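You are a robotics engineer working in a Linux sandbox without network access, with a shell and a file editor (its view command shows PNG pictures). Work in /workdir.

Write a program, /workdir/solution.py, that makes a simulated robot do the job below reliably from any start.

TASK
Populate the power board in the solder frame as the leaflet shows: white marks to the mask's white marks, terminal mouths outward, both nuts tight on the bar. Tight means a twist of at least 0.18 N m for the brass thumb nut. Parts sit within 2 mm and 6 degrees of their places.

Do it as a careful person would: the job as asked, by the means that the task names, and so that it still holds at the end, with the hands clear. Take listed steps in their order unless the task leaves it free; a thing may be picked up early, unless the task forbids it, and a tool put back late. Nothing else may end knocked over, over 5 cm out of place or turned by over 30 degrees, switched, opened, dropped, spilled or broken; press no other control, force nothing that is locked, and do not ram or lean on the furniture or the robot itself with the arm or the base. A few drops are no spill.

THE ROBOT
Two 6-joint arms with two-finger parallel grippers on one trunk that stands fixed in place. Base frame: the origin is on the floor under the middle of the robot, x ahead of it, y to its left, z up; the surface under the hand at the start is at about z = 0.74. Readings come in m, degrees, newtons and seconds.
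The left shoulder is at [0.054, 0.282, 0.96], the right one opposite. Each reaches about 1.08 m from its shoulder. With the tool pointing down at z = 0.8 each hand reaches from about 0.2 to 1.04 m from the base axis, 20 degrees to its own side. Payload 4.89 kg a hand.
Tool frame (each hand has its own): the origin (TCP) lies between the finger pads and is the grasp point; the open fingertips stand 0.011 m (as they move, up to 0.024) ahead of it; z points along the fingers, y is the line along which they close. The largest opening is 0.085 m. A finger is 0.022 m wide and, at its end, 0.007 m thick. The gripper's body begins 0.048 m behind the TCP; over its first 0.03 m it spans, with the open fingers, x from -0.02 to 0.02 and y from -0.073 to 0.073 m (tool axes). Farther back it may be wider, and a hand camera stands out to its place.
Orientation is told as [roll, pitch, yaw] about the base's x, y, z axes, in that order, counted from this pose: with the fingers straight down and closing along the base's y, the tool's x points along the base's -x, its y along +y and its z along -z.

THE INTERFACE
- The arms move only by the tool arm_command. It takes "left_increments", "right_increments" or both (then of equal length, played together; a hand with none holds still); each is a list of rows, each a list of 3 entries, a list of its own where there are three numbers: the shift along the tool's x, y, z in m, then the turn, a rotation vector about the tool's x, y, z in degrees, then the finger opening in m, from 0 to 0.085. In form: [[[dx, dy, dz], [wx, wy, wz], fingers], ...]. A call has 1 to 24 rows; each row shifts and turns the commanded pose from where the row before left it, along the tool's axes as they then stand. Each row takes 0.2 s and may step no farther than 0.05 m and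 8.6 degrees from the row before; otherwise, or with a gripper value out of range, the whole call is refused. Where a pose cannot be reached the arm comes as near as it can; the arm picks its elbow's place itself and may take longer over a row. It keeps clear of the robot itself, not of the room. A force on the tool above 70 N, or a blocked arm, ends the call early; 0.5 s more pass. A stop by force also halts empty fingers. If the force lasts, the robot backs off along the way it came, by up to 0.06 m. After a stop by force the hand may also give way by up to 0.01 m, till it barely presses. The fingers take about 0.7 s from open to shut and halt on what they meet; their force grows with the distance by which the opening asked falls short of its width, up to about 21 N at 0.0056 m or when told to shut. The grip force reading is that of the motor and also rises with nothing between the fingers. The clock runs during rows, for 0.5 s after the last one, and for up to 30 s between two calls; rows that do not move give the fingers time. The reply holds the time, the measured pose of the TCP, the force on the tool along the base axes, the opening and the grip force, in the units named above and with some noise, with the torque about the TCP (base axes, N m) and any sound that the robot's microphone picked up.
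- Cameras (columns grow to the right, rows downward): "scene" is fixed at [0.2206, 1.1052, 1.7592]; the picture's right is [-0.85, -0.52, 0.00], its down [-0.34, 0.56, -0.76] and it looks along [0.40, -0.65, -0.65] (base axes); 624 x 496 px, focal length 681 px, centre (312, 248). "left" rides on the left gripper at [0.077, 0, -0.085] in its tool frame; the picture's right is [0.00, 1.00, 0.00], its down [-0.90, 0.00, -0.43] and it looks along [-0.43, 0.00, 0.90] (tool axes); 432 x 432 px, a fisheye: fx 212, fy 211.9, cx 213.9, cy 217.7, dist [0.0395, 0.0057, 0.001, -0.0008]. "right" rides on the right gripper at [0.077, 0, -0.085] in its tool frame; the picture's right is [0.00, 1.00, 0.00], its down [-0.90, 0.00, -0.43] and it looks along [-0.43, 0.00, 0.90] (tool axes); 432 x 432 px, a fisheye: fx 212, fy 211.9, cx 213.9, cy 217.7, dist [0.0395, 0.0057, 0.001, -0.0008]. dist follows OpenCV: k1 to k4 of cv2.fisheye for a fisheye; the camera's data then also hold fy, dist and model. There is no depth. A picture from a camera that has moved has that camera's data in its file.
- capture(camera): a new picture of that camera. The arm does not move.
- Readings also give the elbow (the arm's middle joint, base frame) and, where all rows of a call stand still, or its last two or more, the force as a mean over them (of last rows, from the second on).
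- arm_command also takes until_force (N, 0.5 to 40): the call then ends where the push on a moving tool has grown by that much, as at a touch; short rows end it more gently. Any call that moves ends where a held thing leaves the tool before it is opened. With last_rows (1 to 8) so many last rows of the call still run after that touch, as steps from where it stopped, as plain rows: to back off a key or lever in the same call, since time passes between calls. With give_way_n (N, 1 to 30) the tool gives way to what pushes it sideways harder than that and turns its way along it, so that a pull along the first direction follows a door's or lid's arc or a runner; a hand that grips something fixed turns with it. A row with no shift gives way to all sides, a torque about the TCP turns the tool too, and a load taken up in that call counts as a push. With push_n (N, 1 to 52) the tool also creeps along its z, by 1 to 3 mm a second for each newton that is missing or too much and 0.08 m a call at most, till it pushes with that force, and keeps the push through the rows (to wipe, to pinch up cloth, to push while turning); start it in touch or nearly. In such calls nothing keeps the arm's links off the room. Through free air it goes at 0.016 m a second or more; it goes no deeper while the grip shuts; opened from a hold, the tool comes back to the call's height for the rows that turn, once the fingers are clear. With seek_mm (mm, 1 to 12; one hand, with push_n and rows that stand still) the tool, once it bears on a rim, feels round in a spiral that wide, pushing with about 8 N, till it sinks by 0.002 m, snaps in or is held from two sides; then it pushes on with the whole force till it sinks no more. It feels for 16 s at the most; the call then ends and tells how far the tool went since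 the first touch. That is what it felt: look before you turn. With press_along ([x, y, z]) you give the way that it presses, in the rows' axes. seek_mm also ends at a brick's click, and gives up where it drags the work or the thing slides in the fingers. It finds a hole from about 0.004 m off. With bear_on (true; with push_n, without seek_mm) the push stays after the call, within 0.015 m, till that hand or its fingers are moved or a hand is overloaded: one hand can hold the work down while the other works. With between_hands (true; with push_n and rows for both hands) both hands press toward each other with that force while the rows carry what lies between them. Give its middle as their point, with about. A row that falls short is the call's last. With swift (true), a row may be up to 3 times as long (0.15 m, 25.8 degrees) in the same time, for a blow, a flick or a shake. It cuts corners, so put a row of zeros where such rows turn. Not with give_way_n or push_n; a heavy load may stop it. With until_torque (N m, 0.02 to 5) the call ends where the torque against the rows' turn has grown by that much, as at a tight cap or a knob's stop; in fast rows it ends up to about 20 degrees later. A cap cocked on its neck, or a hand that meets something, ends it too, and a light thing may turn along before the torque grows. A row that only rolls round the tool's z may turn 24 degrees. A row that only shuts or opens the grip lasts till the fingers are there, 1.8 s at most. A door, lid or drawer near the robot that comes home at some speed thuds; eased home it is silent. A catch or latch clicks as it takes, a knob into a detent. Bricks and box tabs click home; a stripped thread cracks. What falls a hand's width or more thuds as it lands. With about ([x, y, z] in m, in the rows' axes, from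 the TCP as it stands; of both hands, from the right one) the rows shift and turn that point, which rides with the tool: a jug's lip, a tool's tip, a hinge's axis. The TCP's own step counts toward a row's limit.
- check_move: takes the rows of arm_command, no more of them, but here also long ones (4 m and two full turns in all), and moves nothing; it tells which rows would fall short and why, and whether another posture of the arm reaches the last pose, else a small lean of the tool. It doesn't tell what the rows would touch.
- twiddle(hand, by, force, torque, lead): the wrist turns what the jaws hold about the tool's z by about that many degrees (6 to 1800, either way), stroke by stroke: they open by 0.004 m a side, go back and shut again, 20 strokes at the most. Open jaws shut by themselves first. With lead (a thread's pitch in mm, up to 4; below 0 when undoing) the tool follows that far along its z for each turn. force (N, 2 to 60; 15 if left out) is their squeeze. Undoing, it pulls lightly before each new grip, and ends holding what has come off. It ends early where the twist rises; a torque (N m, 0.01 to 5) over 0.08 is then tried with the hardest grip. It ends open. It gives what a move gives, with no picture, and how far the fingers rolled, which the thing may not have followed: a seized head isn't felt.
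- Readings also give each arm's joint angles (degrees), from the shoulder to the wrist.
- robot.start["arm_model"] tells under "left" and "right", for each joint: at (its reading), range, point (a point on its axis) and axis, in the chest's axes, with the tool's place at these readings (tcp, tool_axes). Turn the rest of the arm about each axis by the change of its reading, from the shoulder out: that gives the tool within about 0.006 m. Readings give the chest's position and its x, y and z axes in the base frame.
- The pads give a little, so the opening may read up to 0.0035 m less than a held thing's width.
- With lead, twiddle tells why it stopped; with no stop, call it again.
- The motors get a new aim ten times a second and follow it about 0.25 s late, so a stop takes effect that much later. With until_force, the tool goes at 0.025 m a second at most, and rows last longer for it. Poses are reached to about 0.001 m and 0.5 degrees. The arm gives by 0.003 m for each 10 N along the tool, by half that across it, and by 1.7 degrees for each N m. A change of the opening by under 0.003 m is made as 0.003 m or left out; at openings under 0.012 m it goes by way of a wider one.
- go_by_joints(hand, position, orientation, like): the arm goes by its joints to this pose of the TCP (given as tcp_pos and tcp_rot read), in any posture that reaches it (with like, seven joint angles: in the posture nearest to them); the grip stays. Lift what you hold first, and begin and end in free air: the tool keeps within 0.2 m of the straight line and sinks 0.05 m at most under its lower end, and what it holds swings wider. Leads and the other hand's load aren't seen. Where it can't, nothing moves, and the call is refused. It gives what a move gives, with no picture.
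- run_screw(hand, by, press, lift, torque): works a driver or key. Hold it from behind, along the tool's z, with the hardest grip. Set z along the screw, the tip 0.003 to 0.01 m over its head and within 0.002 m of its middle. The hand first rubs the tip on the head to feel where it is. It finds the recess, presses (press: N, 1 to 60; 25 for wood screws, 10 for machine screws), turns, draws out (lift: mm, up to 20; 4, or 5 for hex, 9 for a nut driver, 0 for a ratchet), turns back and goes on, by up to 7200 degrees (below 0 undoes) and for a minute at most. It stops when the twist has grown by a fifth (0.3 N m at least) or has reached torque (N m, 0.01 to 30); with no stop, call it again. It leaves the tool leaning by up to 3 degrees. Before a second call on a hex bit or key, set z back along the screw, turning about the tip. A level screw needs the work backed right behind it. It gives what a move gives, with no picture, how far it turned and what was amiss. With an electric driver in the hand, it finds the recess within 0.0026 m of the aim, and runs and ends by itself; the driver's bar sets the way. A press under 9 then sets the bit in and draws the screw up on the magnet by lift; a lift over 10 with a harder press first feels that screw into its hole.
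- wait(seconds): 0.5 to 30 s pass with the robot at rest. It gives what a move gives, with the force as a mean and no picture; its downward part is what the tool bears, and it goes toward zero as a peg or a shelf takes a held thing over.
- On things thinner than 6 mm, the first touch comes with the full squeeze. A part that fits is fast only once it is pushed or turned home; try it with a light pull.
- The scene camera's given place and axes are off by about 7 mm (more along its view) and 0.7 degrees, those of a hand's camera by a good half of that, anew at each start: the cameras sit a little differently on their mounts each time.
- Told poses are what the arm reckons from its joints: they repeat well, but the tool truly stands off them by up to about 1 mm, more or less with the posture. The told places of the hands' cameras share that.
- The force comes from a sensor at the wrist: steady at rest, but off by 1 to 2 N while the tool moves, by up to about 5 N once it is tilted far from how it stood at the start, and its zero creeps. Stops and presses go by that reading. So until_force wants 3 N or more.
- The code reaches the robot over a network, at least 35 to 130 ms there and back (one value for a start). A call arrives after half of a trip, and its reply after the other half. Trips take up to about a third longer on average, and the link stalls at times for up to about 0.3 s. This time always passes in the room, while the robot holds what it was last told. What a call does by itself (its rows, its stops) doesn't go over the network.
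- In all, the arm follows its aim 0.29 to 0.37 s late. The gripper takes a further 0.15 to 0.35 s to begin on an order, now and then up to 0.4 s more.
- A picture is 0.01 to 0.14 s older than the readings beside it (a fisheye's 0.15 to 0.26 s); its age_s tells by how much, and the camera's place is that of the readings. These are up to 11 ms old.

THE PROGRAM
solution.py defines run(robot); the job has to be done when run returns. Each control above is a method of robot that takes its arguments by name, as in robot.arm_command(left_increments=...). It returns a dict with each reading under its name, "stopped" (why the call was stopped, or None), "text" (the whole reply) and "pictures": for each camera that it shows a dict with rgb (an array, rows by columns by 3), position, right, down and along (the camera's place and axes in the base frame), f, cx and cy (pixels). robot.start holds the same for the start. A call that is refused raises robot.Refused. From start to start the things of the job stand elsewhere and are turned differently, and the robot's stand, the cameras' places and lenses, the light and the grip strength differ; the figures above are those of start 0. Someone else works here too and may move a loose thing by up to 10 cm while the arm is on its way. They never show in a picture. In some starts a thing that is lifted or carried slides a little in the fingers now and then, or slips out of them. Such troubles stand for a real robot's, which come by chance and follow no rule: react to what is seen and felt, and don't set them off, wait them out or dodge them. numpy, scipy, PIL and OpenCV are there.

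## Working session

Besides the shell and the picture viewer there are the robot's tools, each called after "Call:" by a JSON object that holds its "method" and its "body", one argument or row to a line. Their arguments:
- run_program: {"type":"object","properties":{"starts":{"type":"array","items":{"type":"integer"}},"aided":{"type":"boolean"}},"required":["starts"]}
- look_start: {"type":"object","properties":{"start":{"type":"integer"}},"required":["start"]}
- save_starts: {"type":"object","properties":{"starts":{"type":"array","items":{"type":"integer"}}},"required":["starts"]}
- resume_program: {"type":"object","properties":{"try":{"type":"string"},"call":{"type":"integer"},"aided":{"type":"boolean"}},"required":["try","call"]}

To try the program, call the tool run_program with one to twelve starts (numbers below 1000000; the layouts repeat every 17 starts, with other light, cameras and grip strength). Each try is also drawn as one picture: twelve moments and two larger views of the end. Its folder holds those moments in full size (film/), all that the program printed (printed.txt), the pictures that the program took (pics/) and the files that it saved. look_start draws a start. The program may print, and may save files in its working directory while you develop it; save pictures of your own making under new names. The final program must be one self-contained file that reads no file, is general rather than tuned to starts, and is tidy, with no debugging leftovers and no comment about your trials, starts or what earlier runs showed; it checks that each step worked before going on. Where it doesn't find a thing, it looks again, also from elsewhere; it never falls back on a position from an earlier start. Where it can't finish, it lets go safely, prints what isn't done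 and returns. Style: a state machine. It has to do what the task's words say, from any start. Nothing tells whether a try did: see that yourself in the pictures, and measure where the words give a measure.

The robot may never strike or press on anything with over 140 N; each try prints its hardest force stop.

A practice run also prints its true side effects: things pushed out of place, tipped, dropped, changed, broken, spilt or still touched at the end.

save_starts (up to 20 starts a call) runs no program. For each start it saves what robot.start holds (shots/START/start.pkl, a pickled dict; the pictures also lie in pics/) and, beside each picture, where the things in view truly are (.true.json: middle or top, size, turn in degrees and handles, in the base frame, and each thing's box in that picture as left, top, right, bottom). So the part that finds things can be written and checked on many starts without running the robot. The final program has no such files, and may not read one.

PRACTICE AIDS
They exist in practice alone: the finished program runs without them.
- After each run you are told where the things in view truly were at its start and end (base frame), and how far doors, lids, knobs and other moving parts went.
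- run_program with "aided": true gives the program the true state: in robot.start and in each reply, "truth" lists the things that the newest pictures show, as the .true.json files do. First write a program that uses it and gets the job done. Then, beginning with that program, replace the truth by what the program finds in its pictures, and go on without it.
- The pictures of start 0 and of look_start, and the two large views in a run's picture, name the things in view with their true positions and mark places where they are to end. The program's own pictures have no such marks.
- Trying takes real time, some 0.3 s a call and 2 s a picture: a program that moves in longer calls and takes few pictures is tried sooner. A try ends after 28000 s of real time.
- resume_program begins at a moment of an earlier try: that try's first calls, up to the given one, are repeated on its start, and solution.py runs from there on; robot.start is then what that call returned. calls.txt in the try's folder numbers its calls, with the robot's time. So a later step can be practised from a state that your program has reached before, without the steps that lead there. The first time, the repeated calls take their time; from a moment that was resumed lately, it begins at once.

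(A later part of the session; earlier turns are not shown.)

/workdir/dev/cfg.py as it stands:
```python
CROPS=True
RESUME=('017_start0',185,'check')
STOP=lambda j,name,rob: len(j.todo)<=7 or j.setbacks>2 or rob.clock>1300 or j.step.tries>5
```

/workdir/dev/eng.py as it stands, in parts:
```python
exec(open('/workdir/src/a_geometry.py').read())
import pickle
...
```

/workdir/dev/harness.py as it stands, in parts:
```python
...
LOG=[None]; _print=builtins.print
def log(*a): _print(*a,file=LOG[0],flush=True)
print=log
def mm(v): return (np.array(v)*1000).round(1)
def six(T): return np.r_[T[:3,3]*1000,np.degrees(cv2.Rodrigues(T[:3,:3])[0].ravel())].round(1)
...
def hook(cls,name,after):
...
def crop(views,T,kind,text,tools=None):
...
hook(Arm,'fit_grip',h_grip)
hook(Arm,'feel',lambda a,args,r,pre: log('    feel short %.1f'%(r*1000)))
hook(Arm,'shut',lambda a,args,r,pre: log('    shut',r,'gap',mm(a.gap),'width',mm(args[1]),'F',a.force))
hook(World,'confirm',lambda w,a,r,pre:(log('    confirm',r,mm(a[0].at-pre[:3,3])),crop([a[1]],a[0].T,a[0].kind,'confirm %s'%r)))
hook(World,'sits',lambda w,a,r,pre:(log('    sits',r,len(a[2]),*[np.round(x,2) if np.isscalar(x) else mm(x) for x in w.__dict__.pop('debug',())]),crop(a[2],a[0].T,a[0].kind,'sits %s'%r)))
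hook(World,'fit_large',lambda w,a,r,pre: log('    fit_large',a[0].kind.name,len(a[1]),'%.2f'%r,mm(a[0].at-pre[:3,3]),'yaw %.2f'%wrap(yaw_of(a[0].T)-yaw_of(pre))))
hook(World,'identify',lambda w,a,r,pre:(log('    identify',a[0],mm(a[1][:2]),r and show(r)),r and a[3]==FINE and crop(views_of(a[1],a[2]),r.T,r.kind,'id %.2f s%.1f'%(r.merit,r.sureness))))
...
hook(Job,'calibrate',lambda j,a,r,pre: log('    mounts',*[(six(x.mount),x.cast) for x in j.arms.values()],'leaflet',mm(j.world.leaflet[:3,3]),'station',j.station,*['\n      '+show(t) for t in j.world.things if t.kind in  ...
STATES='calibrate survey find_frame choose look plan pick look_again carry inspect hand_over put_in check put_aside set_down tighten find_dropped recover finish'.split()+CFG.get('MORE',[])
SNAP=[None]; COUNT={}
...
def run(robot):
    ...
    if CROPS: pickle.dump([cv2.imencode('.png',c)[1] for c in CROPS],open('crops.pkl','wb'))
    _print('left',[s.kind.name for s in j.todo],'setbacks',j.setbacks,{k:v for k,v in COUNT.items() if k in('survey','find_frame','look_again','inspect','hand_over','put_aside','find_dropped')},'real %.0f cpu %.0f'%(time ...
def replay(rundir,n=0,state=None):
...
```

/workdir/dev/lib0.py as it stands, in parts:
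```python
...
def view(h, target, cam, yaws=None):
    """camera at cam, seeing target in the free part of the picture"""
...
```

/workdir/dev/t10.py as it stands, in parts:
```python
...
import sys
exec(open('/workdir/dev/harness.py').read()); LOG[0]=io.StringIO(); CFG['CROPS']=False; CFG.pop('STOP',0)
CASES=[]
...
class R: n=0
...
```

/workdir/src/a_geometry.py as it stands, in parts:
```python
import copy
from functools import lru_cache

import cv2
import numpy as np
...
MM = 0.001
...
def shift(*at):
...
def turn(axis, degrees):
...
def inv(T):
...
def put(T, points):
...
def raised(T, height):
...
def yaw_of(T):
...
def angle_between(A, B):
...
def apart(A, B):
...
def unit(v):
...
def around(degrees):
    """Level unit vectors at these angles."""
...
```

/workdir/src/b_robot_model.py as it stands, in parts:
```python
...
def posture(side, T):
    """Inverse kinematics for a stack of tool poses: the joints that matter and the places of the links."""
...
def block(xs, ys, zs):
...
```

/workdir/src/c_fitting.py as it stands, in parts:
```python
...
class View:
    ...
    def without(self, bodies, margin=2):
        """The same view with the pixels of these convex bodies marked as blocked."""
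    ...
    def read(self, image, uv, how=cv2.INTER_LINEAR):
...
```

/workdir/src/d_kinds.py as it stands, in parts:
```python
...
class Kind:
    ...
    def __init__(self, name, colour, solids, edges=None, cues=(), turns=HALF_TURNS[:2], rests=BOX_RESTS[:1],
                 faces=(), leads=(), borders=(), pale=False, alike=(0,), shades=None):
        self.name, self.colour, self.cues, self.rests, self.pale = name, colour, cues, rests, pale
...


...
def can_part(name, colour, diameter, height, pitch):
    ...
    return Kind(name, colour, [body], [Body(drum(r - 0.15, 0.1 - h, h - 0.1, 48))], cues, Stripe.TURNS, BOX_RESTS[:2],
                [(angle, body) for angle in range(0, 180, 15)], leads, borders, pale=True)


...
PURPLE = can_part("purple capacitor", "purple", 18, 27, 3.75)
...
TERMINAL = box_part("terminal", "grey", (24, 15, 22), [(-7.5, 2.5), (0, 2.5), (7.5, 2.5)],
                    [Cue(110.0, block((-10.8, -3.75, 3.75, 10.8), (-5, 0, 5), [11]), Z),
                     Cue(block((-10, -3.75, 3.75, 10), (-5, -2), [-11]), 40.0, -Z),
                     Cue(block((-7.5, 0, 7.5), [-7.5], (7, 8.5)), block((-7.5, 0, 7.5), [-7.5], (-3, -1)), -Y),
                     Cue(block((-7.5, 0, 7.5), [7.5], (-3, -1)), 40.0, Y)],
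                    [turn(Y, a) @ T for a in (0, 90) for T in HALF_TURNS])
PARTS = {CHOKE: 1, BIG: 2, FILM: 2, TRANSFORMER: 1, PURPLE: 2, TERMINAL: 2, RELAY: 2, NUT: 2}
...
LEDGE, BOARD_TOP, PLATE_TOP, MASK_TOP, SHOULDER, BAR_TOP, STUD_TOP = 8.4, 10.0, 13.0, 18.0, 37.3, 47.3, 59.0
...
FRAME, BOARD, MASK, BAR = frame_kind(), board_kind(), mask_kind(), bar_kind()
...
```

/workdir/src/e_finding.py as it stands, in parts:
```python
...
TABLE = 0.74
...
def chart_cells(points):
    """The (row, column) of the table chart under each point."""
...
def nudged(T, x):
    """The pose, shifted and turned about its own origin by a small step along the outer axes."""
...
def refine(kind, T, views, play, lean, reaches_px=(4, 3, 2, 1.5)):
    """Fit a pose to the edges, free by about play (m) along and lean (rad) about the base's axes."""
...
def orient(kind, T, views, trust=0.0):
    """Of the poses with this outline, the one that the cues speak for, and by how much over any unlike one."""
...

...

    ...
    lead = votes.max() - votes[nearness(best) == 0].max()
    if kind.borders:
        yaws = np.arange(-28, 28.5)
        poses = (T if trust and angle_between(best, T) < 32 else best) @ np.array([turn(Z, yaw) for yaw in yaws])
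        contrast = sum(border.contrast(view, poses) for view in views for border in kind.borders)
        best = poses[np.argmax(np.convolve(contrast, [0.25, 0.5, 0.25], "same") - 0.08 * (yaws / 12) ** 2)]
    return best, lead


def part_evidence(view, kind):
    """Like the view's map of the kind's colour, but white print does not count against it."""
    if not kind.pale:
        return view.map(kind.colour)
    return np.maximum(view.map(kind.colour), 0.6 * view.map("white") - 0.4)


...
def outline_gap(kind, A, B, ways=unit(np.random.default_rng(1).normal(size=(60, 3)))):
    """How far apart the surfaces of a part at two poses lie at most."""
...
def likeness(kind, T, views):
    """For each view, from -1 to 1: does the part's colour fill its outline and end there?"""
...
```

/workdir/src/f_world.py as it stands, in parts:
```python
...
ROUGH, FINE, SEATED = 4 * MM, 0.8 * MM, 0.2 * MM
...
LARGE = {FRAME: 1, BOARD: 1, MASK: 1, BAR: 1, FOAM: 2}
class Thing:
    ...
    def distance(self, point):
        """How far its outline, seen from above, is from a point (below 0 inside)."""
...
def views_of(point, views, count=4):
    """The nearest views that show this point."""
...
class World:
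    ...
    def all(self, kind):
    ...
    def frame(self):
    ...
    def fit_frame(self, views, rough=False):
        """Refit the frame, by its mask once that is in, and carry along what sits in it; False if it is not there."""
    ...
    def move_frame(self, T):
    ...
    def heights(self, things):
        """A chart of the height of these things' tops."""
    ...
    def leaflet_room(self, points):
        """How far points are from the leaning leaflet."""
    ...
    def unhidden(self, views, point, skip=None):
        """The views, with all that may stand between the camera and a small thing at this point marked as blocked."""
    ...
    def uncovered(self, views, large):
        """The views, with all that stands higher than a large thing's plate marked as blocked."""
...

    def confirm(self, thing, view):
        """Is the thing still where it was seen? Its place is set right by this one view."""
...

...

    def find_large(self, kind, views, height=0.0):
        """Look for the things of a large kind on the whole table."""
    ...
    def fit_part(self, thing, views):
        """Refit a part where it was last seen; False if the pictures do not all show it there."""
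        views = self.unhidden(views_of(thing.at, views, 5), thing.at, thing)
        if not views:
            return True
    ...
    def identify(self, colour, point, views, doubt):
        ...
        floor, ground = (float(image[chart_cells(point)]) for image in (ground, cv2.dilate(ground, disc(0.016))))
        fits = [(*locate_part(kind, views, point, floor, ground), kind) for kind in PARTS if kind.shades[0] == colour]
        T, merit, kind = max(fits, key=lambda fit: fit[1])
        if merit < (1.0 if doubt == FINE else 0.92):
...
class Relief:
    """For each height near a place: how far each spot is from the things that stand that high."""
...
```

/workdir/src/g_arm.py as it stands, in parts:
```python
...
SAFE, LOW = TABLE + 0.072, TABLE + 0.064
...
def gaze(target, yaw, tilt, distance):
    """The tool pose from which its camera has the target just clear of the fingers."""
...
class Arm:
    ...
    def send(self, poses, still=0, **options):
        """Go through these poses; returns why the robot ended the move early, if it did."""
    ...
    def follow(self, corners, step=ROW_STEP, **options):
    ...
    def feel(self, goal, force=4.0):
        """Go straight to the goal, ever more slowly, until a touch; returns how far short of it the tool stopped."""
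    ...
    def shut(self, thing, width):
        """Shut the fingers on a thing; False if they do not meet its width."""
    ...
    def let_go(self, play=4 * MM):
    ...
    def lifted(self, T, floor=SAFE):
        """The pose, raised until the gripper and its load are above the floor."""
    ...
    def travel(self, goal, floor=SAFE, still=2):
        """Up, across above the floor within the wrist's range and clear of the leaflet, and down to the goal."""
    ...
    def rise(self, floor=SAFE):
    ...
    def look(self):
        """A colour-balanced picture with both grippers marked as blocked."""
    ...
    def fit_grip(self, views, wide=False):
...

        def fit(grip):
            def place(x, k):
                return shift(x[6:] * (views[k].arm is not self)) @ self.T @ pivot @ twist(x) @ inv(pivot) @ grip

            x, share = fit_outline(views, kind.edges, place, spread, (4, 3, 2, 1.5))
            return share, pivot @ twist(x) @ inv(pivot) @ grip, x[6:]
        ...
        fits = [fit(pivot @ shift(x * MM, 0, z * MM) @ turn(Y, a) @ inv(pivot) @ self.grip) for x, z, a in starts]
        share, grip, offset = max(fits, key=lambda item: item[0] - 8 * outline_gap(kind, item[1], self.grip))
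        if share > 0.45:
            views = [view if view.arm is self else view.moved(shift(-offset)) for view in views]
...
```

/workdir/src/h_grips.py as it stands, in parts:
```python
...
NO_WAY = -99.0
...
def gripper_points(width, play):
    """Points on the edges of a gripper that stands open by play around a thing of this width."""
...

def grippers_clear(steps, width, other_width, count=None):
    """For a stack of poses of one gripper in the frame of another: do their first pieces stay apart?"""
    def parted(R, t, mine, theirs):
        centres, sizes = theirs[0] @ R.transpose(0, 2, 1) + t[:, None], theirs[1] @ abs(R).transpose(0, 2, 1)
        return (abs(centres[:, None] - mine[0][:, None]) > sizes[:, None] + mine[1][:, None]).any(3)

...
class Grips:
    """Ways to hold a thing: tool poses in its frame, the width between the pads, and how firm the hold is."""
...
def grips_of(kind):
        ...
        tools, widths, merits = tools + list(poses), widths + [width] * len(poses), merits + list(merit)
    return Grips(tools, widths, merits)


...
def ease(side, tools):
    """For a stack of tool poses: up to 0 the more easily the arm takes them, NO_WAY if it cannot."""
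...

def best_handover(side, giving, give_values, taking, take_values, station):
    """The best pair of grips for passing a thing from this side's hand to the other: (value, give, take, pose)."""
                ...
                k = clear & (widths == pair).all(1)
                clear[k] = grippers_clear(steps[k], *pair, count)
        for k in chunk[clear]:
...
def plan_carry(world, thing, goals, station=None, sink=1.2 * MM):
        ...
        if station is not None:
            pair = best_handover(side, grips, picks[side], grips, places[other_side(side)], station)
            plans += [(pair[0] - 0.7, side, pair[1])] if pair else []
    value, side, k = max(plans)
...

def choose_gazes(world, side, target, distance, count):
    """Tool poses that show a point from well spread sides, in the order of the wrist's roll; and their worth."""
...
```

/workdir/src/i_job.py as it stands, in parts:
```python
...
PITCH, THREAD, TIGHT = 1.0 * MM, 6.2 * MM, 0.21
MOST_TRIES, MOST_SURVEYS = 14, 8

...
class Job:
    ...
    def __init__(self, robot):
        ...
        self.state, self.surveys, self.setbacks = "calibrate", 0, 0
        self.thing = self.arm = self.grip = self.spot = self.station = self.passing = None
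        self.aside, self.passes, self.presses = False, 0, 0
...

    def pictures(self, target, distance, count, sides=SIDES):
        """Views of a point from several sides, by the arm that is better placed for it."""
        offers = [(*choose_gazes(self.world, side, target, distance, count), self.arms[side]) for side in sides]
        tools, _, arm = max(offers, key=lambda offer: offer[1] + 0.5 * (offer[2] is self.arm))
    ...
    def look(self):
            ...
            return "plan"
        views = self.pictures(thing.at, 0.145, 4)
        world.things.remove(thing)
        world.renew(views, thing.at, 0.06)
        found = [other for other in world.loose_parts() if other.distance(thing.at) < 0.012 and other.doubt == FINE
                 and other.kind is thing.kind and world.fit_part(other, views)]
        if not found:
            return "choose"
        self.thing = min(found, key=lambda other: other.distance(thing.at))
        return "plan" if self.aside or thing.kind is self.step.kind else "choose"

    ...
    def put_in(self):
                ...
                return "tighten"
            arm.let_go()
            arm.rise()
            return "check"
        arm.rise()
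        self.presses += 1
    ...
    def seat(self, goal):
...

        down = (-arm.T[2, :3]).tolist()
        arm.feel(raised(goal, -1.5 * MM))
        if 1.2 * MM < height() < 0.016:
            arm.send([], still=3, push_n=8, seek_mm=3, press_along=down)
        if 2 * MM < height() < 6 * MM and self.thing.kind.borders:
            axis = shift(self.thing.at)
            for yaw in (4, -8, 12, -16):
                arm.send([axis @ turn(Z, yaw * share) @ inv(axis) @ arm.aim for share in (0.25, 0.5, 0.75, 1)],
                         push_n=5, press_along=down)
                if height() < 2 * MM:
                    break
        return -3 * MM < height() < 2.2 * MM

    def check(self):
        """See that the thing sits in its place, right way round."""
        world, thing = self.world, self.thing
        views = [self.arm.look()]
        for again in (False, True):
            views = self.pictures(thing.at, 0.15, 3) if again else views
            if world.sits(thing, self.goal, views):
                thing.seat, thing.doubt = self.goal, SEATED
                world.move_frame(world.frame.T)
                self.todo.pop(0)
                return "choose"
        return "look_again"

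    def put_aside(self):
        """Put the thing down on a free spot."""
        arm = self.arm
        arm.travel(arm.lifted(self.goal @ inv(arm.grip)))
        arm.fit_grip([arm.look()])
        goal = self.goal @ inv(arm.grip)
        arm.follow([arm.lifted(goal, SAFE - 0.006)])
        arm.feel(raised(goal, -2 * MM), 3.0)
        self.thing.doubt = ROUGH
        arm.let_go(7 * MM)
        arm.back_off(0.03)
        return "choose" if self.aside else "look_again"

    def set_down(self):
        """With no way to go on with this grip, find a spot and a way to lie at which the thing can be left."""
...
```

View /workdir/v/a.png

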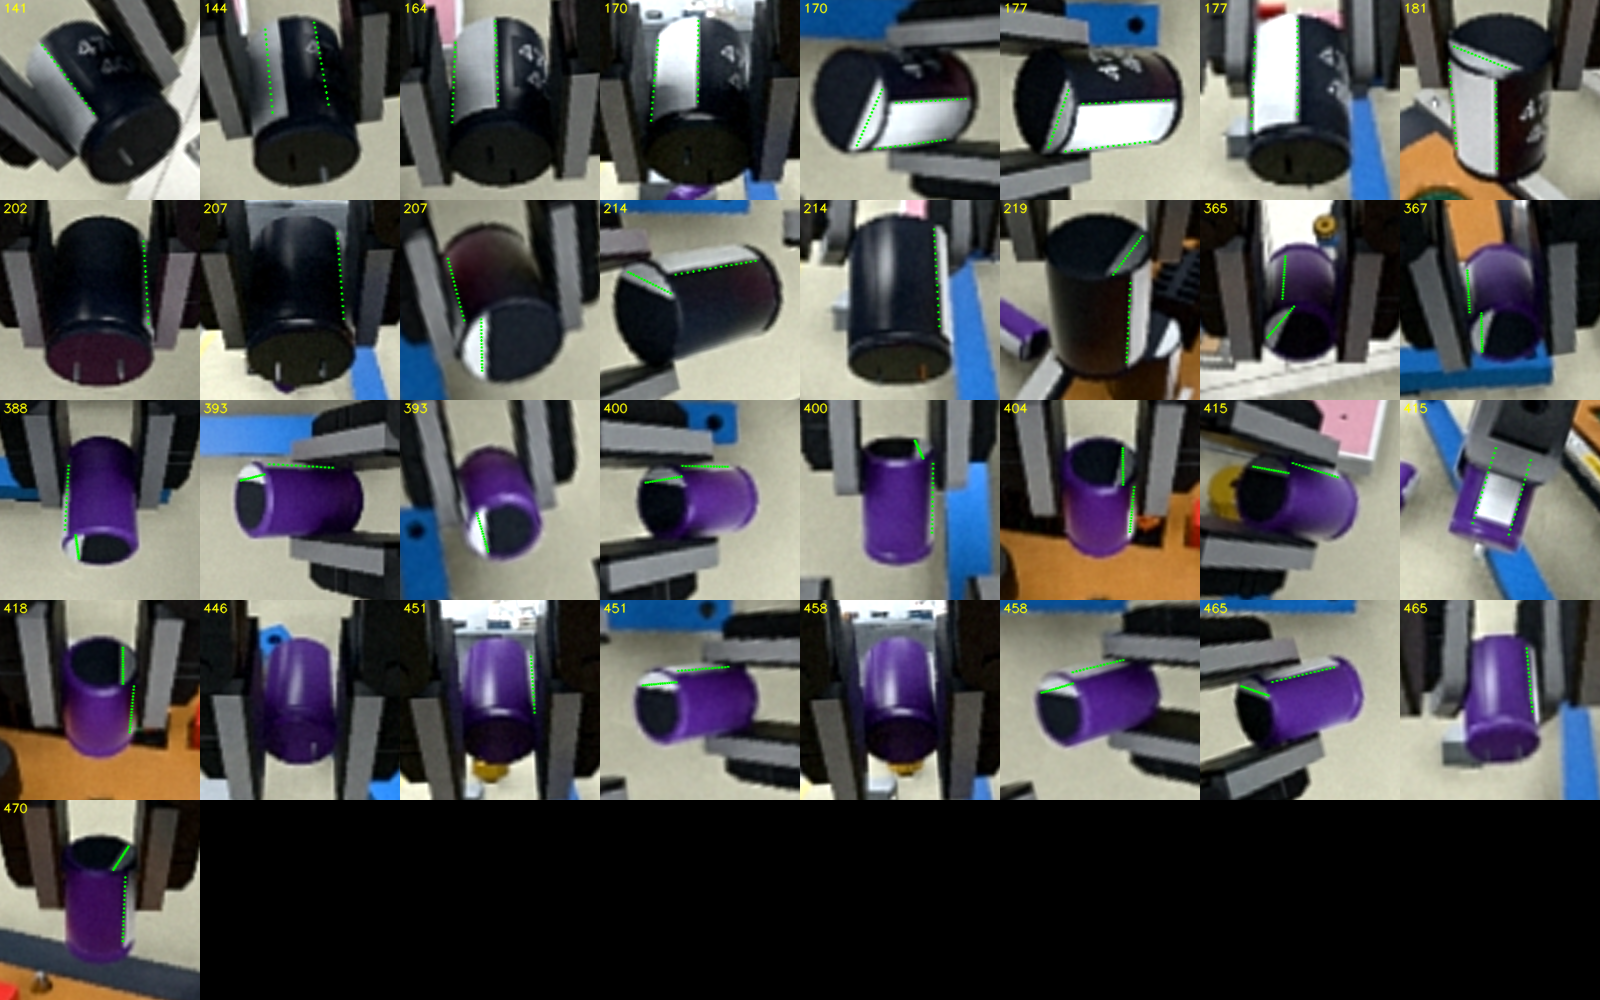

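```bash
cd /workdir; cat > dev/t8.py <<'E'
exec(open('/workdir/dev/harness.py').read()); LOG[0]=sys.stdout
j=replay('018_start0',240,'carry'); w=j.world; t=j.thing; arm=j.arm
g=grips_of(t.kind); goals=j.goals(); there=Relief(w,goals[0][:3,3],t)
tv=rate_place('right',goals,g,there)[0]; print((tv>-50).sum(),tv.max())
for name,tool in (('planned',j.grip.tools[0]),('real',inv(arm.grip))):
    held=Grips([tool],[arm.width],[1.]); print(name,six(tool))
    p=best_handover('left',held,np.zeros(1),g,tv,j.station); print(p and (p[0],six(g.tools[p[2]]),g.widths[p[2]],g.merits[p[2]]))
    k=np.flatnonzero(tv>-50); st=inv(tool)@g.tools[k]; f=st[:,2,2]
    ok=np.zeros(len(k),bool)
    for wd in np.unique(g.widths): m=g.widths[k]==wd; ok[m]=grippers_clear(st[m],arm.width,wd)
    print(ok.sum(),np.unique(f[ok].round(2)))
E
python3 dev/t8.py
```

```text
32 0.19488687980259164
planned [  0.   20.5  -8.   69.3 -69.3  69.3]
(np.float64(0.19488687980259164), array([ -9.7,   0. ,  26.7,   0. , 135. ,  -0. ]), np.float64(0.012), np.float64(1.2265167980459935))
28 [0.]
real [  0.1  21.4  -5.7  72.5 -73.2  66.9]
None
0 []
```

```bash
cd /workdir; python3 - <<'E'
p='src/e_finding.py'; s=open(p).read()
s=s.replace('''        poses = (T if trust and angle_between(best, T) < 32 else best) @ np.array([turn(Z, yaw) for yaw in yaws])
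        contrast = sum(border.contrast(view, poses) for view in views for border in kind.borders)
        best = poses[np.argmax(np.convolve(contrast, [0.25, 0.5, 0.25], "same") - 0.08 * (yaws / 12) ** 2)]
''','''        best, turns = T if trust and angle_between(best, T) < 32 else best, np.array([turn(Z, yaw) for yaw in yaws])
        contrast = sum(border.contrast(view, poses) for view in views
                       for poses in [refine(kind, best, [view], 0.15 * MM, 1e-4, (2, 1.5))[0] @ turns]
                       for border in kind.borders)
        best = best @ turns[np.argmax(np.convolve(contrast, [0.25, 0.5, 0.25], "same") - 0.08 * (yaws / 12) ** 2)]
''')
s=s.replace('''    if not kind.pale:
        return view.map(kind.colour)
    return np.maximum(view.map(kind.colour), 0.6 * view.map("white") - 0.4)
''','''    if not kind.pale:
        return view.map(kind.colour)
    return np.maximum(view.map(kind.colour), 0.6 * view.map(kind.pale) - 0.4)
''').replace("but white print does not count against it","but its print does not count against it")
open(p,'w').write(s)

p='src/d_kinds.py'; s=open(p).read()
s=s.replace("leads, borders, pale=True","leads, borders, pale=\"white black\"").replace("pale=True",'pale="white"').replace("pale=False","pale=None")
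open(p,'w').write(s)

p='src/g_arm.py'; s=open(p).read()
s=s.replace('''        def fit(grip):
''','''        def fit(grip, freedom=1.0):
''').replace("place, spread, (4, 3, 2, 1.5))","place, spread * ([freedom] * 6 + [1] * 3), (4, 3, 2, 1.5))")
s=s.replace('''        share, grip, offset = max(fits, key=lambda item: item[0] - 8 * outline_gap(kind, item[1], self.grip))
''','''        loose = max(fits, key=lambda item: item[0] - 8 * outline_gap(kind, item[1], self.grip))
        firm = fit(self.grip, 0.06)
        share, grip, offset = firm if firm[0] > max(loose[0] - 0.08, 0.55) else loose
''')
open(p,'w').write(s)

p='src/f_world.py'; s=open(p).read()
a=s.index('    def confirm('); b=s.index('    def find_large')
s=s[:a]+'''    def in_window(self, thing):
        """Does a part reach down into the mask?"""
        return thing.kind in PARTS and put(thing.T, np.vstack(thing.kind.solids))[:, 2].min() < TABLE + 16 * MM and any(
            mask.seat is not None and mask.distance(thing.at) < -0.008 for mask in self.all(MASK))

    def outline_views(self, views, thing):
        """The views, with all that may hide a part's outline marked as blocked."""
        views, sunk = self.unhidden(views, thing.at, thing), put(thing.T, np.vstack(thing.kind.solids))
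        sunk[:, 2] = np.minimum(sunk[:, 2], TABLE + (MASK_TOP - 1) * MM)
        return [view.without([sunk], 0) for view in views] if self.in_window(thing) else views

    def confirm(self, thing, view):
        """Is the thing still where it was seen? Its place is set right by this one view."""
        views = self.uncovered([view], thing) if thing.kind in LARGE else self.outline_views([view], thing)
        T, share = refine(thing.kind, thing.T, views, (MM, MM, 0.3 * MM), (0.005, 0.005, 0.02))
        if share < 0.5 or outline_gap(thing.kind, T, thing.T) > 3.5 * MM:
            return False
        thing.T = T
        return thing.kind in LARGE or likeness(thing.kind, T, views)[0] > 0.05

    def fit_sunk(self, thing, views):
        """Fit a part that stands or hangs in a window; False if it is not there."""
        kind, outlines = thing.kind, self.outline_views(views, thing)
        T, share = refine(kind, thing.T, outlines, (0.3 * MM, 0.3 * MM, 3 * MM), 0.025, (6, 4, 3, 2, 1.5))
        leans = [(0, 0)] + [(12, way) for way in range(0, 360, 60)]
        for lift, (lean, way) in product((3, 7) if share < 0.6 and len(views) > 1 else (), leans):
            start = nudged(thing.T, np.r_[0, 0, lift * MM, np.radians(lean) * around(float(way))])
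            other, more = refine(kind, start, outlines, 2 * MM, 0.1)
            T, share = (other, more - 0.12) if more - 0.12 > share else (T, share)
        if share < 0.45 or likeness(kind, T, outlines).mean() < 0:
            return False
        thing.T, thing.sureness = orient(kind, T, self.unhidden(views, thing.at, thing))
        return True

    def misplacement(self, thing, seat, views):
        """How far (m) and by how many degrees the views show the thing off this pose in the frame, or None."""
        kind = thing.kind
        thing.T = self.frame.T @ seat
        if not self.fit_frame(views) and kind is not MASK:
            return None
        goal = thing.T = self.frame.T @ seat
        if kind in LARGE:
            T, share = refine(kind, goal, self.uncovered(views, thing), 1.5 * MM, (0.03, 0.02, 0.01), (6, 4, 3, 2, 1.5))
            if share < 0.45:
                return None
            thing.T, thing.sureness = T, 9.0
        elif not self.fit_sunk(thing, views):
            return None
        return apart(thing.T, goal), min(angle_between(thing.T @ turn(Z, yaw), goal) for yaw in kind.alike)

'''+s[b:]
s=s.replace("        views = self.unhidden(views_of(thing.at, views, 5), thing.at, thing)\n","        views = self.outline_views(views_of(thing.at, views, 5), thing)\n")
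s=s.replace("for kind in PARTS if kind.shades[0] == colour]","for kind in PARTS\n                if kind.shades[0] == colour or kind is PURPLE and colour == \"black\"]")
open(p,'w').write(s)

p='src/a_geometry.py'; s=open(p).read()
s=s.replace("from functools import lru_cache\n","from functools import lru_cache\nfrom itertools import product\n")
open(p,'w').write(s)

p='src/h_grips.py'; s=open(p).read()
s=s.replace("def grippers_clear(steps, width, other_width, count=None):","def grippers_clear(steps, width, other_width, count=None, spare=0.0):")
s=s.replace("> sizes[:, None] + mine[1][:, None]).any(3)","> sizes[:, None] + mine[1][:, None] + spare).any(3)")
s=s.replace("def best_handover(side, giving, give_values, taking, take_values, station):","def best_handover(side, giving, give_values, taking, take_values, station, spare=0.0):")
s=s.replace("grippers_clear(steps[k], *pair, count)","grippers_clear(steps[k], *pair, count, spare)")
s=s.replace("places[other_side(side)], station)\n","places[other_side(side)], station, MM)\n")
s=s.replace('''    return Grips(tools, widths, merits)
''','''    if kind.borders:
        tools = np.array(tools)
        stripe_shows = np.clip(1.5 * unit(tools[:, :2, :3] @ LENS)[:, 0], -1, 0) * (tools[:, 2, 2] < -0.55)
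        merits = merits - 0.3 * stripe_shows - 0.15
    return Grips(tools, widths, merits)
''')
a=s.index('def choose_gazes')
s=s[:a]+'''def choose_gazes(world, side, target, distance, count, facing=0 * Z):
    """Tool poses that show a point from well spread sides, in the order of the wrist's roll; and their worth."""
    choices = [(yaw, tilt, distance * far) for yaw in range(-180, 180, 20) for tilt in (-10, 5, 20, 32, 44)
               for far in (1, 1.2, 1.5)]
    tools = np.array([gaze(target, *choice) for choice in choices])
    points = gripper_points(WIDEST, 0.0)[::3]
    value = ease(side, tools) - np.array([abs(tilt - 20) / 60 + 1.2 * (far / distance - 1) for _, tilt, far in choices])
    low = (tools[:, 2, :3] @ points.T).min(1) + tools[:, 2, 3]
    value[(low < LOW) | (world.leaflet_room(points @ tools[:, :3, :3].transpose(0, 2, 1)
                                            + tools[:, None, :3, 3]).min(1) < 0.012)] = NO_WAY
    rays = unit(tools[:, :3, :3] @ LENS + tools[:, :3, 3] - target)
    tops = world.heights([thing for thing in world.things if thing.kind in LARGE or thing.distance(target) > 0])
    sights = target + block((-0.007, 0.007), (-0.007, 0.007), [0])[:, None, None] + rays[:, None] * np.arange(0.012, 0.08, 0.004)[:, None]
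    value += 3 * rays @ facing - 2 * (tops[chart_cells(sights)] > sights[..., 2] - TABLE).any(2).mean(0)
    chosen, spread, worth = [], np.ones(len(tools)), 0.0
    while len(chosen) < count and value.max() > NO_WAY / 2:
        chosen.append(np.argmax(value + 2.2 * spread))
        worth += 3 + value[chosen[-1]] + 2.2 * spread[chosen[-1]]
        spread = np.minimum(spread, np.linalg.norm(rays - rays[chosen[-1]], axis=1) * (count / 3.3))
        value[chosen[-1]] = NO_WAY
    return sorted(tools[chosen], key=lambda T: posture(side, T)["roll"]), worth
'''
open(p,'w').write(s)

p='src/i_job.py'; s=open(p).read()
s=s.replace("def pictures(self, target, distance, count, sides=SIDES):","def pictures(self, target, distance, count, sides=SIDES, facing=0 * Z):")
s=s.replace("        offers = [(*choose_gazes(self.world, side, target, distance, count), self.arms[side]) for side in sides]",
"        offers = [(*choose_gazes(self.world, side, target, distance, count, facing), self.arms[side]) for side in sides]")
s=s.replace("self.thing = self.arm = self.grip = self.spot = self.station = self.passing = None","self.thing = self.arm = self.grip = self.goal = self.spot = self.station = self.passing = self.release = None")
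s=s.replace('''        views = self.pictures(thing.at, 0.145, 4)
        world.things.remove(thing)
''','''        views = self.pictures(thing.at, 0.145, 4)
        if world.in_window(thing) and world.fit_sunk(thing, views):
            return "plan"
        world.things.remove(thing)
''')
s=s.replace('''        self.thing = min(found, key=lambda other: other.distance(thing.at))
''','''        thing = self.thing = min(found, key=lambda other: other.distance(thing.at))
        for end in (1, -1):
            if thing.sureness < 0.45:
                views += self.pictures(thing.at, 0.13, 2, facing=end * thing.T[:3, 2 - (abs(thing.T[2, 2]) > 0.9)])
                world.fit_part(thing, views[-5:])
                thing.T, thing.sureness = orient(thing.kind, thing.T, world.unhidden(views, thing.at, thing))
''')
s=s.replace('''            arm.let_go()
            arm.rise()
            return "check"
''','''            self.release = (arm, inv(world.frame.T) @ arm.T)
            arm.let_go()
            arm.rise()
            return "check"
''')
a=s.index('        down = (-arm.T[2, :3]).tolist()'); b=s.index('    def put_aside')
s=s[:a]+'''        down = (-arm.T[2, :3]).tolist()
        arm.feel(raised(goal, -1.5 * MM))
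        if HOME < height() < 0.016:
            arm.feel(raised(goal, -1.5 * MM), 8.0)
        if HOME < height() < 6 * MM and self.thing.kind.borders:
            axis, start = shift(self.thing.at), arm.aim
            for yaw in (6, 12, -6, -12, 18, -18):
                arm.follow([raised(axis @ turn(Z, yaw) @ inv(axis) @ start, 0.5 * MM)])
                arm.feel(raised(arm.aim, goal[2, 3] - arm.aim[2, 3] - 1.5 * MM))
                if height() < HOME:
                    break
        if HOME < height() < 0.016:
            arm.send([], still=3, push_n=8, seek_mm=3, press_along=down)
        return -6 * MM < height() < HOME

    def check(self):
        """See that the thing sits in its place, right way round."""
        world, thing, kind = self.world, self.thing, self.thing.kind
        marked = (world.frame.T @ self.goal)[:3, :3] @ (-X if kind.borders else -Y if kind is TERMINAL else 0 * Z)
        for close in (True,) if marked.any() else (False, True):
            views = self.pictures(thing.at + 0.004 * Z, 0.135, 3, facing=marked) if close else [self.arm.look()]
            off = world.misplacement(thing, self.goal, views)
            limit = 0.9 if kind in LARGE else 3.2 if kind.borders and self.presses < 3 else 5.0
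            if off and off[0] < 1.8 * MM and off[1] < limit and (close or thing.sureness > 0.3):
                thing.seat, thing.doubt = self.goal, SEATED
                world.move_frame(world.frame.T)
                self.todo.pop(0)
                return "choose"
        self.presses += 1
        if off and kind.borders and off[0] < 1.8 * MM and off[1] < 30 and self.presses < 6:
            return "straighten"
        return "look_again"

    def straighten(self):
        """Take a round part again where it was let go, and turn it in its window until mark meets mark."""
        world, thing = self.world, self.thing
        arm, tool = self.use(self.release[0]), world.frame.T @ self.release[1]
        arm.opening = float(arm.width + 4 * MM)
        arm.travel(arm.lifted(raised(tool, 0.03)))
        arm.feel(tool)
        if arm.shut(thing, arm.width):
            axis, yaw = shift(thing.at), yaw_of(world.frame.T @ self.goal @ inv(thing.T))
            arm.follow([axis @ turn(Z, yaw * k / 4) @ inv(axis) @ arm.aim for k in (1, 2, 3, 4)], still=2)
        arm.let_go()
        arm.rise()
        return "check"

'''+s[b:]
s=s.replace("MOST_TRIES, MOST_SURVEYS","HOME = 2.3 * MM\nMOST_TRIES, MOST_SURVEYS")
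open(p,'w').write(s)

p='dev/harness.py'; s=open(p).read()
a=s.index("hook(World,'sits'"); b=s.index("hook(World,'fit_large'")
s=s[:a]+"""hook(World,'misplacement',lambda w,a,r,pre:(log('    sits',len(a[2]),r and '%.1fmm %.1fdeg'%(r[0]*1000,r[1]),six(a[0].T@inv(w.frame.T@a[1]))[3:],mm(a[0].at-(w.frame.T@a[1])[:3,3]),'s%.2f'%a[0].sureness),crop(a[2],a[0].T,a[0].kind,'sits')))
"""+s[b:]
s=s.replace("check put_aside","check straighten put_aside").replace("'find_dropped')}","'find_dropped','straighten','set_down')}")
s=s.replace("log('    feel short %.1f'%(r*1000))","log('    feel short %.1f'%(r*1000),*args[1:])")
open(p,'w').write(s)
E
python3 dev/t10.py | cut -c1-50;  python3 dev/rep.py 018_start0 185 485 'sits|identify (purple|black)|->' check
cat > dev/cfg.py <<'E'
CROPS=True
RESUME=('017_start0',185,'check')
STOP=lambda j,name,rob: len(j.todo)<=2 or j.setbacks>2 or rob.clock>1600 or j.step.tries>5
def TWEAK(j,G):
    j.release=None; j.step.tries=0; f=G['Job'].seat; done=[]
    def seat(s,goal):
        if s.thing.kind.borders and s.thing.kind.name not in done:
            done.append(s.thing.kind.name); ax=G['shift'](s.thing.at); R=ax@G['turn'](G['Z'],17)@G['inv'](ax)
            s.arm.follow([R@s.arm.aim]); ax=G['shift']((goal@s.arm.grip)[:3,3]); goal=ax@G['turn'](G['Z'],17)@G['inv'](ax)@goal
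        return f(s,goal)
    G['Job'].seat=seat
E
```

```text
141 large  left 1 [2. 2. 2. 2.] stripe in tool [-0
144 large  left 1 [-18. -17. -17.  25.] stripe in 
164 large  right 1 [-1. -1. -1. -1.] stripe in too
170 large  right 2 [11. 11. 11. 11.] stripe in too
177 large  left 2 [0. 0. 0. 0.] stripe in tool [ 0
181 large  left 1 [14. 14. 14. 14.] stripe in tool
202 large  right 1 [-14.  -5.   5.  14.] stripe in
207 large  right 2 [-1.  0.  0.  1.] stripe in too
214 large  left 2 [-12.9 -11.9 -11.8 -12.8] stripe
219 large  left 1 [-3. -3. -3. -3.] stripe in tool
365 purple left 1 [126. 129. 129. 129.] stripe in 
367 purple left 1 [-20.  10.  13.  14.] stripe in 
388 purple right 1 [-13.    6.   10.9  14. ] strip
393 purple right 2 [-5. -0.  0.  1.] stripe in too
400 purple left 2 [-19. -19.  -3.  -1.] stripe in 
404 purple left 1 [-19.   1.   4.   8.] stripe in 
415 purple left 2 [-7. -5. -5. -4.] stripe in tool
418 purple left 1 [10.  3.  7.  9.] stripe in tool
446 purple right 1 [-14.  -5.   5.  14.] stripe in
451 purple right 2 [-8.  2.  8. 12.] stripe in too
458 purple right 2 [-11.  -7.  -5.   1.] stripe in
465 purple left 2 [-19.9 -20.  -20.  -20.9] stripe
470 purple left 1 [-3. -3. -3. -3.] stripe in tool
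    sits 1 None [0. 0. 0.] [0. 0. 0.] s1.73
    sits 1 0.9mm 1.8deg [-0.1 -0.5 -1.7] [ 0.2  0.1 -0.9] s0.40
   -> choose
    sits 1 0.7mm 1.6deg [-1.2  0.2 -1.1] [ 0.1  0.3 -0.6] s0.77
   -> choose
```

```bash
cd /workdir && cat dev/cfg.py && ls src dev runs && wc -l src/*.py
```

```text
CROPS=True
RESUME=('017_start0',185,'check')
STOP=lambda j,name,rob: len(j.todo)<=2 or j.setbacks>2 or rob.clock>1600 or j.step.tries>5
def TWEAK(j,G):
    j.release=None; j.step.tries=0; f=G['Job'].seat; done=[]
    def seat(s,goal):
        if s.thing.kind.borders and s.thing.kind.name not in done:
            done.append(s.thing.kind.name); ax=G['shift'](s.thing.at); R=ax@G['turn'](G['Z'],17)@G['inv'](ax)
            s.arm.follow([R@s.arm.aim]); ax=G['shift']((goal@s.arm.grip)[:3,3]); goal=ax@G['turn'](G['Z'],17)@G['inv'](ax)@goal
        return f(s,goal)
    G['Job'].seat=seat
dev:
TT0.pkl
TT1.pkl
ba.py
base.py
cal0.pkl
cal012.pkl
cal1.py
calls.py
cfg.py
crops.py
eng.py
exp1.py
exp2.py
exp3.py
exp4.py
exp5.py
exp6.py
exp7.py
harness.py
he0L.npy
he0R.npy
lg.sh
lib0.py
meas1.py
meas2.py
meas3.py
meas4.py
prof.py
rep.py
show.py
t1.py
t10.py
t2.py
t3.py
t4.py
t5.py
t6.py
t7.py
t8.py
t9.py
views0.pkl
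views1.pkl
vz.py
x.py

runs:
002_start0
003_start0
004_start0
005_start0
006_start0
007_start0
008_start0
009_start0
010_start0
011_start0
012_start0
012_start1
012_start2
013_start0
014_start0
015_start0
016_start0
017_start0
018_start0

src:
a_geometry.py
b_robot_model.py
c_fitting.py
d_kinds.py
e_finding.py
f_world.py
g_arm.py
h_grips.py
i_job.py
    84 src/a_geometry.py
    78 src/b_robot_model.py
   243 src/c_fitting.py
   254 src/d_kinds.py
   214 src/e_finding.py
   290 src/f_world.py
   219 src/g_arm.py
   321 src/h_grips.py
   556 src/i_job.py
  2259 total
```

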